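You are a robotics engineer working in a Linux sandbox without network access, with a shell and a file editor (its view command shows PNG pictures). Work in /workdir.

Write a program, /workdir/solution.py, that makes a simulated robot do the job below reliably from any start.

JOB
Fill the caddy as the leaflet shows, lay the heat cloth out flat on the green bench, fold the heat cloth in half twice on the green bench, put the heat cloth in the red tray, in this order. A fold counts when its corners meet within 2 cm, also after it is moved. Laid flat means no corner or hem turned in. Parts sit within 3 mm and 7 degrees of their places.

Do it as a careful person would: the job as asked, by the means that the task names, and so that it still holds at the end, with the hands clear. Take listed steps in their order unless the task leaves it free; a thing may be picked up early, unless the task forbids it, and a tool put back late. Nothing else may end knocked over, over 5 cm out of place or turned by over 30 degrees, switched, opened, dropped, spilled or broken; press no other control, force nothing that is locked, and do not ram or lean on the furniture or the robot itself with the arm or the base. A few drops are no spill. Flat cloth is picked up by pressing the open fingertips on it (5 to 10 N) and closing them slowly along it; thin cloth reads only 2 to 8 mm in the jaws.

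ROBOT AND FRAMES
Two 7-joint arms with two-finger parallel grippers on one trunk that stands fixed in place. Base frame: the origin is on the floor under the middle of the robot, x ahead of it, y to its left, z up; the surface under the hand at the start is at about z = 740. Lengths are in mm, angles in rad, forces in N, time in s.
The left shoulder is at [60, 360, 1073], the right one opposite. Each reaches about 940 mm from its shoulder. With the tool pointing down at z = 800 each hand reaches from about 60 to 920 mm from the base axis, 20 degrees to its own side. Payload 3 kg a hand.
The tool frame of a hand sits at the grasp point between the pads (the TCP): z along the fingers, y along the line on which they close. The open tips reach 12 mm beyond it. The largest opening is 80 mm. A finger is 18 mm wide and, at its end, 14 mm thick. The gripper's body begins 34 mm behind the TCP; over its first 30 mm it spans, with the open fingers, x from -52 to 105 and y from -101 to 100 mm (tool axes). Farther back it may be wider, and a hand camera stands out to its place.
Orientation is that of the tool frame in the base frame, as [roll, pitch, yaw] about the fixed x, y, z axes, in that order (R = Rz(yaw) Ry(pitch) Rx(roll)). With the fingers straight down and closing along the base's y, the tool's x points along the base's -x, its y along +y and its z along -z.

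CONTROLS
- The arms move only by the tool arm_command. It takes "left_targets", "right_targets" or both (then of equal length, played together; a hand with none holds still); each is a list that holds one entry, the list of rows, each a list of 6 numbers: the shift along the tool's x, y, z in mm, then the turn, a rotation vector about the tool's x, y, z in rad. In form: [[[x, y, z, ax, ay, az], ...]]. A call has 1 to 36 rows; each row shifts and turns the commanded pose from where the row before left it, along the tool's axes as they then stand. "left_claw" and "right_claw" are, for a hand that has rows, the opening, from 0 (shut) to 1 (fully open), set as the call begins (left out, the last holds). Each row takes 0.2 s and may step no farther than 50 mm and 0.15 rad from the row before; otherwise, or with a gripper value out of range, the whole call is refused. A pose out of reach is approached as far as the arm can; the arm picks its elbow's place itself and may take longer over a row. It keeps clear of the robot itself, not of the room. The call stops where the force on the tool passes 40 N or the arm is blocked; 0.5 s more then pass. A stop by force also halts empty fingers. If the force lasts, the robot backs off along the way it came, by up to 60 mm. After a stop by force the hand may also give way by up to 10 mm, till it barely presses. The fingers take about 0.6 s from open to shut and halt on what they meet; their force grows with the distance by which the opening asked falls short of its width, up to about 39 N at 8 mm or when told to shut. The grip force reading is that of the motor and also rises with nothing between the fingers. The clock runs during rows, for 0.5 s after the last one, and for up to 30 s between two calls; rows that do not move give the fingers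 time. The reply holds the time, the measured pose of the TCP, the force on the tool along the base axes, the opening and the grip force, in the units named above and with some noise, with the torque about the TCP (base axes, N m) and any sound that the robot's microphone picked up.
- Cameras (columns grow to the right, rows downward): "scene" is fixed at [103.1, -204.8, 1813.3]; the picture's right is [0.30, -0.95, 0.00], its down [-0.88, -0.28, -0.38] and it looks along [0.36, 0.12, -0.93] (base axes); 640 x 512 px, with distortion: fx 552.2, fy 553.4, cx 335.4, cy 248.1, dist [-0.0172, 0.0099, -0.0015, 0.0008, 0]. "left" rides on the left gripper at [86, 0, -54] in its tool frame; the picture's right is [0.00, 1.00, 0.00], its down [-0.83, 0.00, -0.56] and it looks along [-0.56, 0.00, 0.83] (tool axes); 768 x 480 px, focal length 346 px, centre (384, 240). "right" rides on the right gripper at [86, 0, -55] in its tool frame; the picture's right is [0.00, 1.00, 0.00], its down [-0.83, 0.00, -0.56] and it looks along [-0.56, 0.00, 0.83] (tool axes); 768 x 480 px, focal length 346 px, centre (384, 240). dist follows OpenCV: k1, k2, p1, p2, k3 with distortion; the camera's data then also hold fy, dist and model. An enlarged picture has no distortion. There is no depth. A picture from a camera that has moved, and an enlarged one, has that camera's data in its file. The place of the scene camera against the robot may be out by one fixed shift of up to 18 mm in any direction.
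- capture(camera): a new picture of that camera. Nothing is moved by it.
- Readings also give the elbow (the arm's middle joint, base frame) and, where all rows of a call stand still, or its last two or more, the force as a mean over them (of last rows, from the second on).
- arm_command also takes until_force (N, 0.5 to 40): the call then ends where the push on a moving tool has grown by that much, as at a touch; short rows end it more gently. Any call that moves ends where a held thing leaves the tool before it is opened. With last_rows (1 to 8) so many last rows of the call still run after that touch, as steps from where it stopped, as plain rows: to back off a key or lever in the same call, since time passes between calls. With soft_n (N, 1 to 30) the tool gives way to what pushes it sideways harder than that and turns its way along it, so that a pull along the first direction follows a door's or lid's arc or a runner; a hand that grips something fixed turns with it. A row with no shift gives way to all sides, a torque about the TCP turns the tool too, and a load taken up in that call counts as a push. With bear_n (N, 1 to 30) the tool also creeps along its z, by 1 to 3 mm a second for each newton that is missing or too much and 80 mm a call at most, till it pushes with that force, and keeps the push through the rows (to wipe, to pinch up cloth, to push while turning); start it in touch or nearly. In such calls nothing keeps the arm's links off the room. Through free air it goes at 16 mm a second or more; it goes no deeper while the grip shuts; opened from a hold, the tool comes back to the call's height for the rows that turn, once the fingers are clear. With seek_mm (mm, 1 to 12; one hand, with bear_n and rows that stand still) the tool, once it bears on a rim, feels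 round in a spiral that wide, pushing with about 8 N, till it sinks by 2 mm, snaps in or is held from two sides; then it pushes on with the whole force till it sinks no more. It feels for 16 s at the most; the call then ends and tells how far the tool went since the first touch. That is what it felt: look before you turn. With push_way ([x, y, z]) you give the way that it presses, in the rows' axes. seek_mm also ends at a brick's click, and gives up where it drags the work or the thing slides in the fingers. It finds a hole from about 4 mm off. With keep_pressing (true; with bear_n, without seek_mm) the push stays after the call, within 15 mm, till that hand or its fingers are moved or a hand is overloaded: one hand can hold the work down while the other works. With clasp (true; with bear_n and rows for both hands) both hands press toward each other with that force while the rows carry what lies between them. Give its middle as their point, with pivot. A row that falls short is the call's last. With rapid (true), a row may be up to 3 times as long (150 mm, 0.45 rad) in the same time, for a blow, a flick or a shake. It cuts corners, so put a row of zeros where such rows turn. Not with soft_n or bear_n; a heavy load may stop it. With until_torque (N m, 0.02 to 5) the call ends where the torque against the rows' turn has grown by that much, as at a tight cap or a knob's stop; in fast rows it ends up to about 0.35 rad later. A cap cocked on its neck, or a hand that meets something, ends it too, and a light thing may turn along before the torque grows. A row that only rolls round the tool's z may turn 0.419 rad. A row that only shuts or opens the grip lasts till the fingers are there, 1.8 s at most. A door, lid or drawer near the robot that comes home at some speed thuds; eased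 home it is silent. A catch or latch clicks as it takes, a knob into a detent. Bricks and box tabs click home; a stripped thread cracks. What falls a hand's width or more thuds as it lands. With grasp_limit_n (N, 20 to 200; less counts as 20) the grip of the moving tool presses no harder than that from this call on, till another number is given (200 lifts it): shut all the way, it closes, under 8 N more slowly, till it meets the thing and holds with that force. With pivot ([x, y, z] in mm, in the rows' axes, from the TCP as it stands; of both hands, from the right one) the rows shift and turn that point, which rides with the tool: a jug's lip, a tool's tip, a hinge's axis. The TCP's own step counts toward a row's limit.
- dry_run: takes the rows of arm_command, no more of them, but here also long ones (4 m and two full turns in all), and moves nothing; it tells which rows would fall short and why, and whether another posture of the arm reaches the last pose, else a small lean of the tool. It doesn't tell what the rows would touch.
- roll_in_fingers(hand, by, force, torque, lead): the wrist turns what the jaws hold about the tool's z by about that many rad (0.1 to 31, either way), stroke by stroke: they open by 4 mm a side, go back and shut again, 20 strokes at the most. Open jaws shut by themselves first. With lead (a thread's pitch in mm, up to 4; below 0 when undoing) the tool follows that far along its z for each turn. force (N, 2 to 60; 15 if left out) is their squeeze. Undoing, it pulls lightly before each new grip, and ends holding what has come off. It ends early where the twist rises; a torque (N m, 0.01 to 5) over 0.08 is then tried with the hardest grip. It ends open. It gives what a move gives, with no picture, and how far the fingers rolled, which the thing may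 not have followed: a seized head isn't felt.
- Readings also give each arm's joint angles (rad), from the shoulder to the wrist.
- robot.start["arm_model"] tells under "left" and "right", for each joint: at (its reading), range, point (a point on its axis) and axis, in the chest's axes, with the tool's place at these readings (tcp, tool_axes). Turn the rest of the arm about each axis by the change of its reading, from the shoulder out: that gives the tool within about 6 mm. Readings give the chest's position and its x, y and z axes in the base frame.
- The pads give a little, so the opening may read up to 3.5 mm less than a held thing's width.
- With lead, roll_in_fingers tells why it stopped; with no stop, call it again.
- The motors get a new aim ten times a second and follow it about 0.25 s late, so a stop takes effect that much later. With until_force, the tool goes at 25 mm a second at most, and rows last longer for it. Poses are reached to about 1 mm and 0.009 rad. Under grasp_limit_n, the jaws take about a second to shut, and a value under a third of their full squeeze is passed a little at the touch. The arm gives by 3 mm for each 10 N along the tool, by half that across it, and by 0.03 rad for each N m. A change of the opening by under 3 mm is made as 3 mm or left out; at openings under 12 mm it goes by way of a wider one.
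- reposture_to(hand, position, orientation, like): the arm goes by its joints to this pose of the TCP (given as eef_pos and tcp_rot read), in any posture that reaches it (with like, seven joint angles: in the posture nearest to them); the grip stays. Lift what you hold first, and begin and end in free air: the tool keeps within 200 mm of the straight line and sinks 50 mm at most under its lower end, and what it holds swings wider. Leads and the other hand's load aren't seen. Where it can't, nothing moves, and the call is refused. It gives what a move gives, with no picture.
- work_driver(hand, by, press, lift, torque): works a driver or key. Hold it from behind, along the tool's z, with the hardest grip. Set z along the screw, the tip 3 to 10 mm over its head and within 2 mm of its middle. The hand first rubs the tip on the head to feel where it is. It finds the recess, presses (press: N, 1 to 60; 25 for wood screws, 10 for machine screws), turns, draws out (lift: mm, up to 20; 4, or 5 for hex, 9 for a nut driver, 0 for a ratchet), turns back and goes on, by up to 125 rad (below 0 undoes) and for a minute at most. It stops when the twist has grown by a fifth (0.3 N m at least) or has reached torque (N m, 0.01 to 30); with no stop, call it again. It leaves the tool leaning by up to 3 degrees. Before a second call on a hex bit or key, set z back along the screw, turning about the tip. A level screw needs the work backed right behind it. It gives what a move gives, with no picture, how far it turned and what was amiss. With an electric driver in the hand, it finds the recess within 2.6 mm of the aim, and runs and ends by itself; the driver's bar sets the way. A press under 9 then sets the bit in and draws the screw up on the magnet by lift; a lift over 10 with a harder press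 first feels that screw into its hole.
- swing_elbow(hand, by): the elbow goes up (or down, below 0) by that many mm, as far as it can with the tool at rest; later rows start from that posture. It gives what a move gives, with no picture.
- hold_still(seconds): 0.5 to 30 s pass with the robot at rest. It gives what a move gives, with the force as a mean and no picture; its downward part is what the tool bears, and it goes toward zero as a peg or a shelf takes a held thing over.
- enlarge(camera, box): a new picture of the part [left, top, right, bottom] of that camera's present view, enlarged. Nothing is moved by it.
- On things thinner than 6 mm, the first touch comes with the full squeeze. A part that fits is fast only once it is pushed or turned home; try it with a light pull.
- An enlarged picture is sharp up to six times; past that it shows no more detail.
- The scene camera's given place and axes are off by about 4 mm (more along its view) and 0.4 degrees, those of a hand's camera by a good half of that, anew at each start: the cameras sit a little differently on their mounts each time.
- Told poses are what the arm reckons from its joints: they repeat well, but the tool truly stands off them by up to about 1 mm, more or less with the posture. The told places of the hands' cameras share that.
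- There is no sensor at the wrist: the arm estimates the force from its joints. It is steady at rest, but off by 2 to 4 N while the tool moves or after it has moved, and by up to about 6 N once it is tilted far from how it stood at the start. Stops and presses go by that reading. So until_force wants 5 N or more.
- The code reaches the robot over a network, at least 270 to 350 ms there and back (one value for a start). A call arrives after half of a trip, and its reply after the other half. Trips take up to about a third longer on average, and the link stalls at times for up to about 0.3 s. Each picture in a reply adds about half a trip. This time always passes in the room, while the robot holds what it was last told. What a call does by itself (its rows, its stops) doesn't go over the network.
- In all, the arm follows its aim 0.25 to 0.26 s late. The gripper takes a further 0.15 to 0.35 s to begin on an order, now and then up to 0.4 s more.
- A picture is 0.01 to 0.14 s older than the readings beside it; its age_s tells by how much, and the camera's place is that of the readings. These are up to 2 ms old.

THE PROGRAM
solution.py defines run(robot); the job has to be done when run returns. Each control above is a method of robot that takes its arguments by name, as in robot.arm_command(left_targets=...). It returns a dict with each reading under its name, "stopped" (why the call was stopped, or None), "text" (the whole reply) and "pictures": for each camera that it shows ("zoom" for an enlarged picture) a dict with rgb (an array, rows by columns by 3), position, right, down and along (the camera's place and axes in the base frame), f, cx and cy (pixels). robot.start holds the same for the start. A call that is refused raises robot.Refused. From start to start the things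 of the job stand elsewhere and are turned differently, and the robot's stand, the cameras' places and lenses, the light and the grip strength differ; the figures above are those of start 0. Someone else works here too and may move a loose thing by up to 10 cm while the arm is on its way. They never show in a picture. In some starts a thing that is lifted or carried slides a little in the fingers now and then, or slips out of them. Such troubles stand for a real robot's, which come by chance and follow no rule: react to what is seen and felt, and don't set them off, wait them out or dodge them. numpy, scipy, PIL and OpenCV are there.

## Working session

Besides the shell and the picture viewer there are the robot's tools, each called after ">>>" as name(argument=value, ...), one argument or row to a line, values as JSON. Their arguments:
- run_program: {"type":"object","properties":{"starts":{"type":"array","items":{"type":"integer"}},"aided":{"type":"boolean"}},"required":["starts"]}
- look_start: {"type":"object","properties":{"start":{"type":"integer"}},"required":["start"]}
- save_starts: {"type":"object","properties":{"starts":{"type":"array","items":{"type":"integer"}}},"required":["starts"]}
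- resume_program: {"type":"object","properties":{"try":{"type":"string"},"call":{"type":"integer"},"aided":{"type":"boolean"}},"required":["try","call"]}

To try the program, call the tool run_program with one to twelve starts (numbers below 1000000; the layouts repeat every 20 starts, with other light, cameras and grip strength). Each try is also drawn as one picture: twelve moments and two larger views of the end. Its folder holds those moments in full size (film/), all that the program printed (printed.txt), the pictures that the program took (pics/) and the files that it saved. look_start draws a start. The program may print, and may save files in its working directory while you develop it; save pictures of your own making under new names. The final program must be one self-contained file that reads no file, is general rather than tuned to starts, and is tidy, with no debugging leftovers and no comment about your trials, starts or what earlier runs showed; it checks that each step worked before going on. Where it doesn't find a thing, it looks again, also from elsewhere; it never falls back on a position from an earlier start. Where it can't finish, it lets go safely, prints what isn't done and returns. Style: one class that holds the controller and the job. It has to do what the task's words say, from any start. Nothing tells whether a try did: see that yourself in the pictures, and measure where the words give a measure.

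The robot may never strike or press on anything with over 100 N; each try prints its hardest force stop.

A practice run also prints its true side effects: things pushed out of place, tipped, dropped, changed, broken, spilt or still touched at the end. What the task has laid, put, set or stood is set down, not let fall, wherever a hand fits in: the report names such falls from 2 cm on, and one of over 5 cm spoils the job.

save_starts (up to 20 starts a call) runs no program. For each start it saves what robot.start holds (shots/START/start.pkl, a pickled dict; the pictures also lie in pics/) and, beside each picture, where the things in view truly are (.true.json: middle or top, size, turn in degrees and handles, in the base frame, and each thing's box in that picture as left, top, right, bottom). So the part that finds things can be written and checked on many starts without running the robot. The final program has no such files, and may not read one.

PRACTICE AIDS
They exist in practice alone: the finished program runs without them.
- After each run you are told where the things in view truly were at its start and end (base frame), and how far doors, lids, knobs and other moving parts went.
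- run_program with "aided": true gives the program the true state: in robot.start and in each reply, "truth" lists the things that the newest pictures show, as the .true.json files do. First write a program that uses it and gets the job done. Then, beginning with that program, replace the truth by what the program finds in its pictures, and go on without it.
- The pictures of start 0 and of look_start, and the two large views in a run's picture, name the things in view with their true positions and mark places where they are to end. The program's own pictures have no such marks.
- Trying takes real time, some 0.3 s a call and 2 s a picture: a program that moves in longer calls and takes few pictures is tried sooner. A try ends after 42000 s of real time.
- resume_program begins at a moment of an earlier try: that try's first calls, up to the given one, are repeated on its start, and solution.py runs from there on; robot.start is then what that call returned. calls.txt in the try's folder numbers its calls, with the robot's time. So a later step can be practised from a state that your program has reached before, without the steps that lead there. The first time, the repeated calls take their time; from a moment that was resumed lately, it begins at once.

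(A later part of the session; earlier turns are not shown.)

```bash
cd /workdir && cat dev/steps.py dev/G.py dev/Q.py dev/tflaw.py dev/mk.sh dev/L2.sh dev/L3.sh dev/smoke.py dev/ed.py dev/run_fold.py; ls runs | tail -30
```

```text
exec(open('/workdir/dev/V.py').read().split("if __name__")[0])
def sload(f):
    d=pickle.load(open(f,'rb')); c=Record(**d['cloth']); n=d['shape']
    c.cells=d['origin']+np.stack(np.meshgrid(np.arange(n[0]),np.arange(n[1]),indexing='ij'),-1)*1.25
    c.im=cv2.imdecode(d['im'],1); c.d=d
    c.px=lambda p: tuple(int(round(n[0]-1-a)) for a in ((np.asarray(p)[:2]-d['origin'])/1.25)[::-1])
    return c
# G.py W C run:start:a-b ... -> cropped montage of steps
import sys; exec(open('/workdir/dev/steps.py').read())
W,C=int(sys.argv[1]),int(sys.argv[2]); ims=[]
for a in sys.argv[3:]:
    r,s,n=a.split(':'); d=sorted(glob.glob(f'/workdir/runs/{r}_start{s}'))[-1]
    ns=[k for p in n.split(',') for k in (range(int(p.split('-')[0]),int(p.split('-')[1])+1) if '-' in p else [int(p)])]
    for k in ns:
        f=f'{d}/steps/{k:02d}.png'
        if not os.path.exists(f): ims.append(np.zeros((W,W,3))); continue
        im=cv2.imread(f)[...,::-1]; c=sload(f[:-3]+'pkl'); m=(c.outline.min(0)+c.outline.max(0))/2; x,y=c.px(m); h=int(os.environ.get('H',170))
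        top=im[:26,:].copy(); im=np.pad(im,((200,200),(200,200),(0,0)))[y+200-h:y+200+h,x+200-h:x+200+h].copy()
        msk=(top.min(-1)>245)[:,:2*h]; im[:26][:,:msk.shape[1]][msk]=255
        cv2.putText(im,s,(4,2*h-6),0,0.7,(255,255,0),2); ims.append(im)
sheet(ims,C,W)
# Q.py GLOB: labelled corner offsets of halves and quarters
import sys; exec(open('/workdir/dev/steps.py').read())
for d in sorted(glob.glob('/workdir/runs/'+sys.argv[1])):
    lower=lab=None
    for f in sorted(glob.glob(d+'/steps/*.pkl')):
        c=sload(f); p=c.d['plan']; T=c.d['truth']
        if not T or p is None: continue
        C=np.array(T['own_corners']); n=int(f[-6:-4]); nm=d.split('/')[-1]
        if hasattr(p,'twist'):
            pi=list(p.pinches.values())[0]; u=heading(pi.along); v=-across(u)*np.sign(p.twist)   # v: toward the bottom half
            R=np.c_[(C[:,:2]-pi.place)@u+19,(C[:,:2]-pi.place)@v,C[:,2]-741]
            b=np.flatnonzero(R[:,1]>0); t=np.flatnonzero(R[:,1]<0)
            if len(b)!=2: lab=None; continue
            ib=b[R[b,2].argmin()]; it=[k for k in t if (k-ib)%2][0]
            if R[ib,2]+R[it,2]>R[:,2].sum()/2: ib=b[b!=ib][0]; it=t[t!=it][0]
            lab=dict(OB=b[b!=ib][0],IB=ib,IT=it,OT=t[t!=it][0])
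            print(nm,n,'HALF   ',{k:tuple(R[i].round().astype(int).tolist()) for k,i in lab.items()})
        elif hasattr(p,'grip') and lab:
            q=fit_quadrangle(c.outline); i=norm(q-C[:,:2].mean(0)).argmax(); o=q[i]; a,b=unit(q[i-1]-o),unit(q[i-3]-o)
            u=-heading(list(p.pinches.values())[0].along-90); v=a if abs(a@u)<abs(b@u) else b; v=across(u)*np.sign(across(u)@v)
            R=np.c_[(C[:,:2]-o)@u,(C[:,:2]-o)@v,C[:,2]-741]
            print(nm,n,'QUARTER',{k:tuple(R[i].round().astype(int).tolist()) for k,i in lab.items()}, max(norm(x-y) for x,y in combinations(C,2)).round())
exec(open('/workdir/dev/steps.py').read())
ims=[]
for f in sorted(sum((glob.glob(f'/workdir/runs/{g}/steps/*.pkl') for g in sys.argv[1:]),[])):
    c=sload(f)
    if c.share<0.8: continue
    t=time.time(); fl=find_flaws(c); im=c.im.copy()
    for k,w in enumerate(fl): cv2.arrowedLine(im,c.px(w.place-w.way*(w.depth+26)),c.px(w.place+w.way*(w.depth+14)),(255,255,0) if k==0 else (255,0,255),2)
    ims.append(caption(im,f.split('/')[3][:3]+'_'+f.split('start')[1][:-4].replace('/steps/','.')+f' {c.share:.2f} '+' '.join(f'{w.depth:.0f}h{w.height:.0f}' for w in fl),0.6))
print(len(ims),time.time()-t); sheet(ims[:28],7,260)
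#!/bin/bash
cd /workdir; cat dev/lab_base.py - > dev/run_lab2.py; cp dev/run_lab2.py /tmp/lab_$(ls runs | tail -1).py; ./build.sh run_lab2
#!/bin/bash
cd /workdir; a=""; for r in "$@"; do d=$(ls -d runs/$r* | tail -1); grep -v "end$\|\] grip\|\] pressed\|STEP\|cloth (" $d/log.txt | cut -d' ' -f2- | cut -c1-220 | tr -d "'"; a="$a $r:$(grep ' view ' $d/log.txt | awk '{print $NF}' | paste -sd,)"; done
C=${C:-6} W=${W:-260} python dev/Z.py $a
#!/bin/bash
cd /workdir; for d in runs/$1*; do echo "== $d"; grep -v "end$\|\] grip\|\] pressed\|STEP\|cloth (\|folding\|kinds" $d/log.txt | cut -d' ' -f2- | cut -c1-${N:-200} | tr -d "'"; done
import os,subprocess; subprocess.run(['/workdir/build.sh','run_all']); os.makedirs('/tmp/smoke',exist_ok=True); os.chdir('/tmp/smoke'); open('log.txt','w')
exec(open('/workdir/dev/steps.py').read()); exec(open('/workdir/solution.py').read())
PARKED={'left': tool_pose((400, 330), 1080, -40), 'right': tool_pose((400, -350), 1080, 20)}
class Fake:
    Refused=KeyError; start={}
    def __init__(s): s.p={h:PARKED[h].copy() for h in PARKED}; s.w={h:80 for h in PARKED}; s.t=0
    def read(s):
        r=dict(t=s.t,stopped=None,text='')
        for h,p in s.p.items():
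            r.update({h+'_eef_pos':p[:3].copy(),h+'_tcp_rot':orientation(p).as_euler('xyz'),h+'_gripper_width':s.w[h],h+'_finger_force':20,h+'_wrist_force':[0,0,0],h+'_wrist_torque':[0,0,0],
                      h+'_joint angles':[0]*6+[np.radians(p[3]-bearing(wrist_offset(h,p)))*(1 if h=='left' else -1)]})
        return r
    def arm_command(s,**k):
        for h in s.p:
            rows=k.get(h+'_targets',[[]])[0]; assert len(rows)<=36
            for r in rows:
                r=np.array(r); assert norm(r[:3])<=50 and norm(r[3:])<=0.15,r
                R=orientation(s.p[h]); e=(R*Rotation.from_rotvec(r[3:])*DOWN.inv()).as_euler('ZYX',degrees=True); e[0]=s.p[h][3]+wrap(e[0]-s.p[h][3]); s.p[h]=np.r_[s.p[h][:3]+R.apply(r[:3]),e]
            if h+'_claw' in k: s.w[h]=max(k[h+'_claw']*80,6)
            s.t+=0.2*len(rows)
        return s.read()
    def dry_run(s,**k): return dict(text='every row is in reach')
def fake_job(run):
    job=Job.__new__(Job); job.robot=Fake(); job.readings=job.robot.read(); job.parking=PARKED; job.nv=0; job.look=lambda *a: None; vars(job).update(pickle.load(open(f'/workdir/runs/{run}/state.pkl','rb'))); return job
def rect(pose,a,b):
    cells=grid(np.array(pose[:2])-260,np.array(pose[:2])+260,1.25); mask=gap(box(pose,(-a/2,-b/2),(a/2,b/2)),cells)<0
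    return Record(cells=cells,mask=mask,heights=np.float32(mask*1.5),outline=outline_of(mask,cells),centre=np.array(pose[:2]),share=a*b/330**2)
Job.show=lambda s,c,p,t='': s.note(t,p and {h:q.round() for h,q in p.poses.items()})
def _cloth_w(s, **k):
    r=_ac(s, **k)
    for h in s.p:
        if s.w[h]==6: s.w[h]=4.2
    return s.read()
_ac=Fake.arm_command; Fake.arm_command=_cloth_w
if __name__=='__main__':
  for run in sys.argv[1:]:
   for shear in (0.03,-0.03):
    job=fake_job(run); t=time.time(); job.loose=[]; job.tray=job.tray.copy(); job.tray[1]=job.bench[:,1].mean()-378; job.tray_home=job.tray.copy(); job.see_tray=lambda: None; job.truth=lambda: None
    job.square,room=work_square(job.free_room,job.obstacles())
    if room<32: job.tray[1]-=90; job.square,room=work_square(job.free_room,job.obstacles())
    c=rect(job.square,330,330); c.outline=c.outline+shear*(c.outline-c.centre)[:,::-1]*(1,0)
    h=job.halve(c); q=h and job.quarter(rect(h[0],165,330),h[0][2],h[1]); job.tray=job.tray_home
    ok=q and job.stow(rect(np.r_[q.place[:2],q.place[2]+45],165,165),q.place[2],q.twist)
    print(run[4:],job.tray.round(),'sq',job.square,room.round(),'half',h and (h[0].round(),round(h[1])),'q',q and (q.place.round(),q.twist,*[(a[0],p[3:5].round(),q.path[-1][3].round()) for a,p in q.poses.items()]),ok,job.pose('right').round()[[0,1,3]],round(time.time()-t,1))
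def edit(p, *pairs):
    p='/workdir/'+(p if '/' in p else 'src/'+p); s=open(p).read()
    for a,b in pairs:
        assert s.count(a)==1,(p,a,s.count(a)); s=s.replace(a,b)
    open(p,'w').write(s)
def between(p, a, b, new):
    p='/workdir/'+(p if '/' in p else 'src/'+p); s=open(p).read(); i=s.index(a); j=s.index(b,i+1) if b else len(s)
    open(p,'w').write(s[:i]+new+s[j:])
def exp(job):
    job.tray_home = job.tray.copy()
    if job.cameras['right'].cast is None: job.see_tray()
    job.align_camera('left')
    job.note('RESULT', job.fold_and_stow(job.see_cloth(job.square[:2])), job.truth())
def run(robot): guarded(restore(robot, '043'), exp)
070_start116
071_start116
072_start116
073_start116
074_start116
075_start116
076_start116
077_start116
078_start116
079_start116
080_start116
081_start116
082_start116
083_start116
084_start116
085_start116
086_start116
087_start116
088_start118
088_start119
088_start120
088_start121
088_start124
088_start126
088_start127
088_start128
088_start129
088_start130
088_start131
088_start132
```

```bash
cd /workdir && cat dev/V.py dev/lab_base.py && H=190 python dev/G.py 250 7 088:121:1-14 088:126:1-14
```

```text
import sys,glob,pickle,time,os
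sys.path.insert(0,'/workdir/dev')
for _f in sorted(glob.glob('/workdir/src/[123]*.py')): exec(open(_f).read())
np.set_printoptions(precision=2,suppress=True,linewidth=200)
def rundir(r): return sorted(glob.glob(f'/workdir/runs/{r}'))[-1] if glob.glob(f'/workdir/runs/{r}') else sorted(glob.glob(f'/workdir/runs/{r}*'))[-1]
def vload(r,n):
    d=pickle.load(open(f'{rundir(r)}/views/{n:03d}.pkl','rb')); p,A=d['told']
    v=make_view(dict(rgb=cv2.imdecode(d['png'],1),position=p,right=A[:,0],down=A[:,1],along=A[:,2],f=d['focal'],cx=d['centre'][0]+.5,cy=d['centre'][1]+.5),(d['pose'][:3],orientation(d['pose'])),d['width'])
    v.cast=d['cast']; mount(v,d['err']); v.d=d; v.n=n; return v
def nviews(r): return len(glob.glob(f'{rundir(r)}/views/*.pkl'))
def sheet(ims,cols,W,name='/workdir/v/m.png'):
    ims=[cv2.resize(np.clip(i,0,255).astype(np.uint8),(W,int(i.shape[0]*W/i.shape[1])),interpolation=cv2.INTER_AREA) for i in ims]; H=max(i.shape[0] for i in ims)
    M=np.zeros((H*((len(ims)+cols-1)//cols),W*cols,3),np.uint8)
    for k,i in enumerate(ims): M[k//cols*H:k//cols*H+i.shape[0],k%cols*W:(k%cols+1)*W]=i if i.ndim==3 else i[...,None]
    cv2.imwrite(name,M[:,:,::-1])
def dots(im,px,col=(255,255,0),r=1):
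    for p in np.reshape(px,(-1,2)): cv2.circle(im,(int(round(p[0])),int(round(p[1]))),r,col,-1)
    return im
def caption(im,t,s=0.9):
    im=np.ascontiguousarray(np.clip(im,0,255).astype(np.uint8)); cv2.putText(im,str(t),(5,int(28*s)),0,s,(255,255,0),2); return im
if __name__=='__main__':
    r=sys.argv[1]; ns=eval(f'list(range(1,{nviews(r)}+1))[{sys.argv[2]}]') if ':' in sys.argv[2] else [int(a) for a in sys.argv[2:]]
    V=[vload(r,n) for n in ns]; sheet([caption(v.rgb,f"{v.n} t{v.d['t']:.0f}") for v in V],int(os.environ.get('C',3)),int(os.environ.get('W',480)))
def C4(job):
    t = [t for t in job.robot.capture(camera='scene')['truth'] if 'own_corners' in t]
    return np.array(t[0]['own_corners'])
class Lab:
    def __init__(s, job):
        s.job = job; s.c = c = C4(job); a, b = (c[0] + c[3])[:2] / 2, (c[1] + c[2])[:2] / 2
        s.u = unit(b - a); s.v = across(s.u); s.mid = (c[2] + c[3])[:2] / 2
        job.note('start', s.uv(c))
    def uv(s, c): return np.c_[(c[:, :2] - s.mid) @ s.u, (c[:, :2] - s.mid) @ s.v, c[:, 2] - 741][[0, 3, 1, 2]].round().astype(int).tolist()
    def P(s, h, v, z=0, u=0, pitch=0, roll=0, turn=0):
        place = s.mid + s.v * v + s.u * u
        return pose_with(FINGERTIP, at(place, BENCH + z + 9 * abs(np.sin(np.radians(pitch)))), tool_pose(place, 0, bearing(s.u) + OUTWARD[h] + turn, pitch, roll))
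    def state(s, tag, hand='right', half=75):
        j = s.job
        j.note(tag, [(j.pose(h)[2].round(1), j.width(h)) for h in SHOULDERS], s.uv(C4(j)), 'view', j.nv + 1)
        j.look(hand, at(j.pose(hand), min(j.pose(hand)[2] - 10, BENCH + 10) if j.pose(hand)[2] < 830 else j.pose(hand)[2] - 30), half)
    def drag(s, h, d, F=5):
        j = s.job; j.grip([h], None, rows=3, bear_n=F)
        j.move({h: j.pose(h) + np.r_[s.v * d, 0, 0, 0, 0]}, step=3, rest=2, bear_n=F)
    def pinch(s, h, pose, to, F=7, high=6, show=False):
        j = s.job; j.touch({h: pose}, {h: high}); j.grip([h], None, rows=3, bear_n=F); pressed = {h: j.pose(h)}
        if show: s.state('pressed ')
        j.grip([h], to, rows=2, bear_n=F)
        if show: s.state('arched')
        j.shut_on_ridge(pressed)
    def rel(s, tag):
        j = s.job; c = C4(j); m, a, _ = j.line()
        j.note(tag, [j.width(h) for h in SHOULDERS], np.c_[turned(c[:, :2] - m, -a), c[:, 2] - 741][[0, 3, 2, 1]].astype(int).tolist(), max(round(float(norm(a - b))) for a, b in combinations(c, 2)))
    def scoop(s, h, pose, inward, F=6, stages=(33, 26, 19), show=False, share=1.0):
        j = s.job; j.touch({h: pose}, {h: 6}); j.grip([h], None, rows=3, bear_n=F); p = j.pose(h); w = j.width(h)
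        if show: s.state('pressed %s' % j.pose(h)[3:].round(1))
        for o in stages:
            p = p + np.r_[inward * (w - o) / 2 * share, 0, 0, 0, 0]; w = o
            j.move({h: raised(p, j.pose(h)[2])}, step=2, opening=o, rest=1, bear_n=F)
        if show: s.state('arched')
        j.shut_on_ridge({h: p})
    def lay(s, poses, place=(530., -90, -30), show=True):
        j = s.job; paths = folding_paths(Record(poses=poses), np.array(place), 3.5)
        for first, last, step, rest in ((0, 1, 15, 0), (1, 3, 30, 4), (3, 5, 35, 0), (5, 7, 18, 0)):
            j.move({hand: path[first:last] for hand, path in paths.items()}, step=step, rest=rest)
            if last in (3, 7): s.rel('hang' if last == 3 else 'laid')
            if last in (3, 7) and show: s.state('', half=110)
        return paths
    def rel1(s, tag, h, a):
        j = s.job; c = C4(j); m = j.pose(h)
        j.note(tag, j.width(h), m[2].round(), np.c_[turned(c[:, :2] - m[:2], -a), c[:, 2] - 741][[0, 3, 2, 1]].astype(int).tolist(), max(round(float(norm(a - b))) for a, b in combinations(c, 2)))
    def watch(s, target, half=170):
        j = s.job; j.note('side view', j.nv + 1); j.look('right', np.array(target, float), half)
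    def top(s):
        j = s.job; c = C4(j); cl = j.see_cloth(np.array([500., -80])); j.note('top view', j.nv)
        q = fit_quadrangle(cl.outline); j.note('sides', norm(np.roll(q, -1, 0) - q), j.truth())
def run(robot):
    guarded(restore(robot, '043'), lambda job: exp(job, Lab(job)))
```

View /workdir/v/m.png

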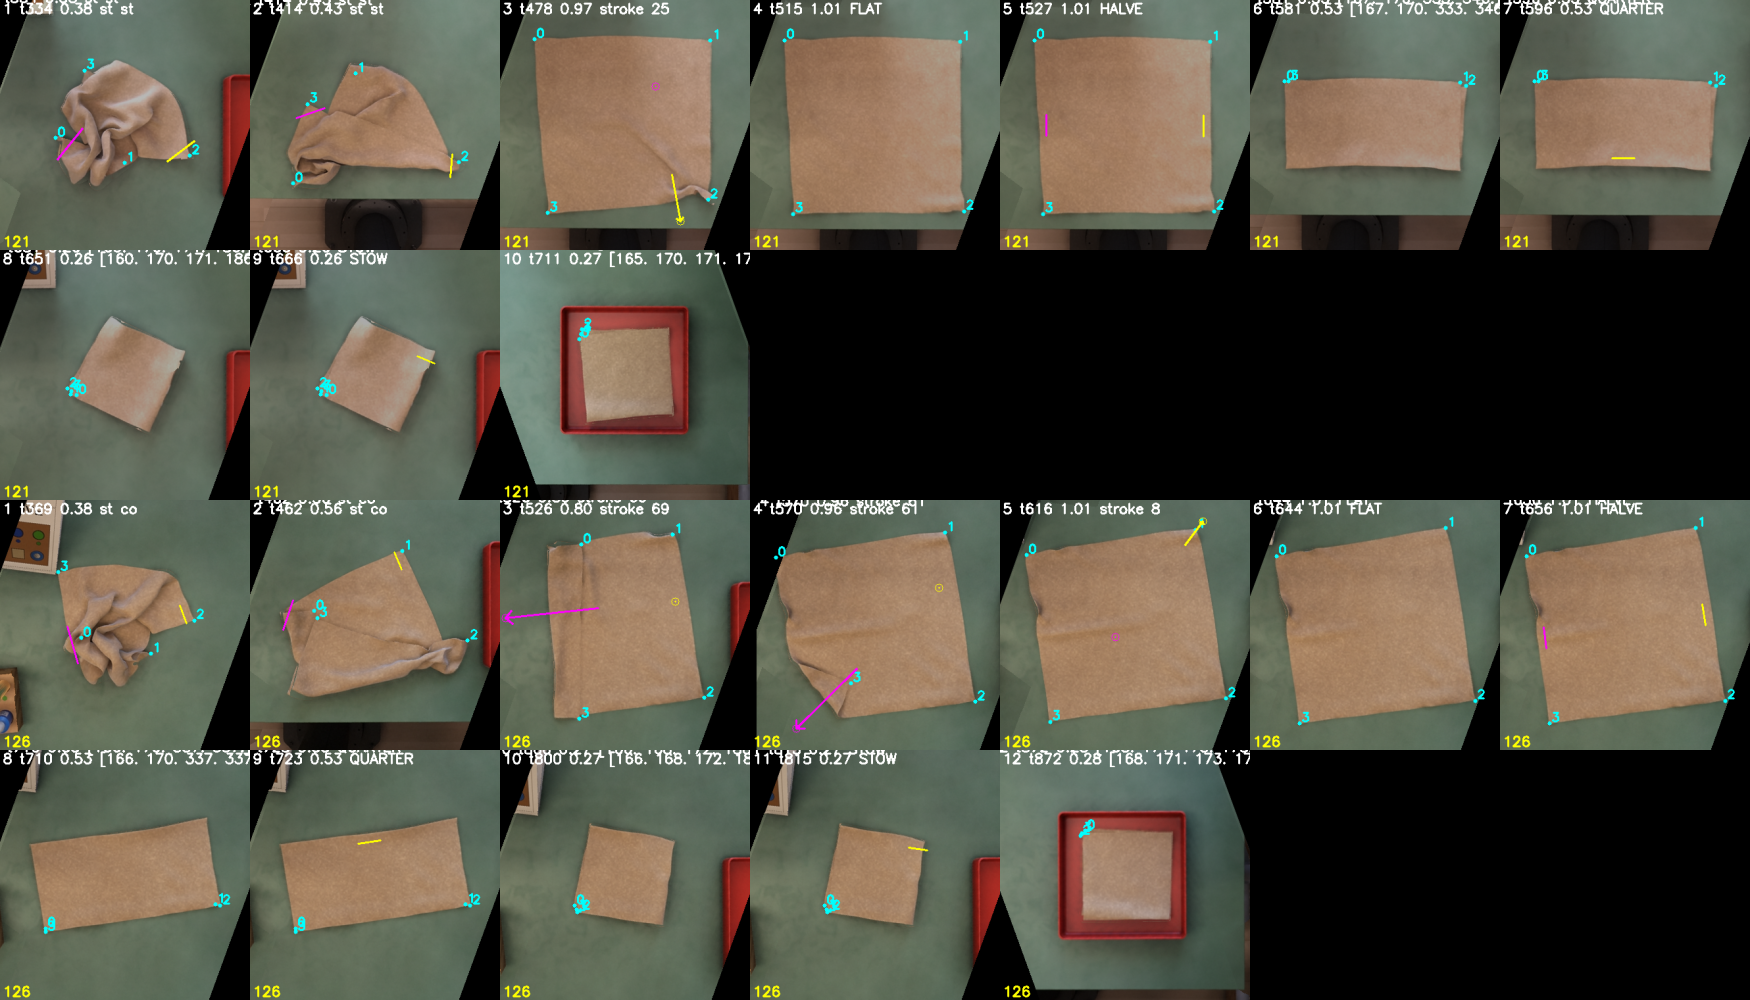

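```bash
cd /workdir && for d in runs/088*; do echo "== $d"; grep -A4 "halve to\|quarter to" $d/log.txt | grep "halve to\|quarter to\|pinch\|grip\|pressed" | cut -c1-170 | tr -d "'" | sed 's/quarter to.*/QUARTER/; s/halve to.*/HALVE/' | grep -v pressed | paste -sd' ' | sed 's/\[[0-9]*\] //g; s/left/L/g; s/right/R/g' | cut -c1-900; done; grep -h "\] pinch" runs/088*/log.txt | python -c "
import sys,re,numpy as np
w=[(float(a),float(b)) for l in sys.stdin for a,b in re.findall(r'\), ([\d.]+), (-?[\d.]+)\)',l)]
w=np.array(w); print(len(w)); print(np.histogram(w[:,0],[0,.5,.9,1.3,1.8,2.2,3,4,6,9,13,20,50])[0]); print(w[w[:,1]<10].tolist())"
```

```text
== runs/088_start118
HALVE pinch [(R, (755.5), 2.4, 29.9), (L, (756.1), 2.4, 29.8)]
== runs/088_start119
HALVE pinch [(R, (755.7), 1.9, 28.1), (L, (754.7), 2.4, 28.0)] QUARTER pinch [(R, (758.1), 2.2, 20.8)] HALVE pinch [(R, (756.0), 1.9, 19.0), (L, (754.5), 2.4, 25.5)] QUARTER pinch [(R, (757.4), 3.6, 27.7)] HALVE pinch [(R, (753.9), 2.6, 22.9), (L, (754.6), 2.4, 27.8)] QUARTER pinch [(R, (756.9), 5.3, 5.9)]
== runs/088_start120
HALVE pinch [(R, (755.7), 1.6, 36.2), (L, (755.5), 2.2, 32.9)] QUARTER pinch [(R, (758.5), 2.0, 26.4)]
== runs/088_start121
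HALVE pinch [(R, (755.3), 2.4, 41.4), (L, (755.4), 2.2, 40.7)] QUARTER pinch [(R, (757.9), 3.6, 40.9)]
== runs/088_start124
HALVE pinch [(R, (755.8), 2.4, 15.3), (L, (755.4), 2.5, 25.2)] QUARTER pinch [(R, (758.6), 2.1, 25.3)] HALVE pinch [(R, (756.8), 2.2, 25.1), (L, (754.8), 2.5, 23.4)] HALVE pinch [(R, (755.6), 2.5, 24.7), (L, (756.7), 2.2, 24.3)] QUARTER pinch [(R, (758.2), 4.8, 2.5)]
== runs/088_start126
HALVE pinch [(R, (754.6), 2.5, 26.9), (L, (754.6), 2.5, 27.3)] QUARTER pinch [(R, (757.1), 3.9, 26.9)]
== runs/088_start127

== runs/088_start128
HALVE pinch [(R, (754.4), 2.2, 38.6), (L, (754.4), 2.2, 37.3)] QUARTER pinch [(L, (757.2), 3.3, 37.7)]
== runs/088_start129
HALVE pinch [(R, (754.5), 0.0, 27.8), (L, (755.7), 2.3, 36.0)] HALVE pinch [(R, (754.5), 2.3, 33.7), (L, (756.1), 2.3, 35.9)] QUARTER pinch [(R, (757.0), 3.5, 35.9)]
== runs/088_start130
HALVE pinch [(R, (755.0), 0.0, 20.8), (L, (756.4), 2.1, 26.4)] HALVE pinch [(R, (755.0), 3.1, 2.7), (L, (755.0), 2.4, 26.2)] HALVE pinch [(R, (755.1), 2.8, 10.3), (L, (754.7), 2.4, 17.6)] QUARTER pinch [(R, (757.9), 2.4, 23.5)]
== runs/088_start131

== runs/088_start132
HALVE pinch [(R, (755.8), 2.3, 40.2), (L, (755.6), 2.3, 39.4)] QUARTER pinch [(R, (757.4), 5.0, 7.1)]
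289
[ 17   0   0   4  52 142  49  15   6   4   0   0]
[[3.3, 6.2], [2.9, 3.9], [6.8, 5.5], [7.7, 4.4], [2.9, 5.5], [3.4, 7.5], [1.9, 9.6], [5.3, 5.9], [2.2, 9.7], [3.0, 5.3], [4.8, 2.5], [5.8, 3.3], [0.0, 0.9], [3.4, 4.1], [2.6, 9.2], [3.0, 6.2], [2.6, 7.4], [4.5, 6.3], [3.5, 4.2], [3.1, 2.7], [3.5, 8.4], [3.1, 7.4], [4.5, 4.2], [7.0, 2.7], [3.1, 4.6], [2.9, 7.5], [2.0, 8.7], [4.0, 4.5], [4.3, 5.3], [3.0, 4.5], [5.0, 7.1]]
```

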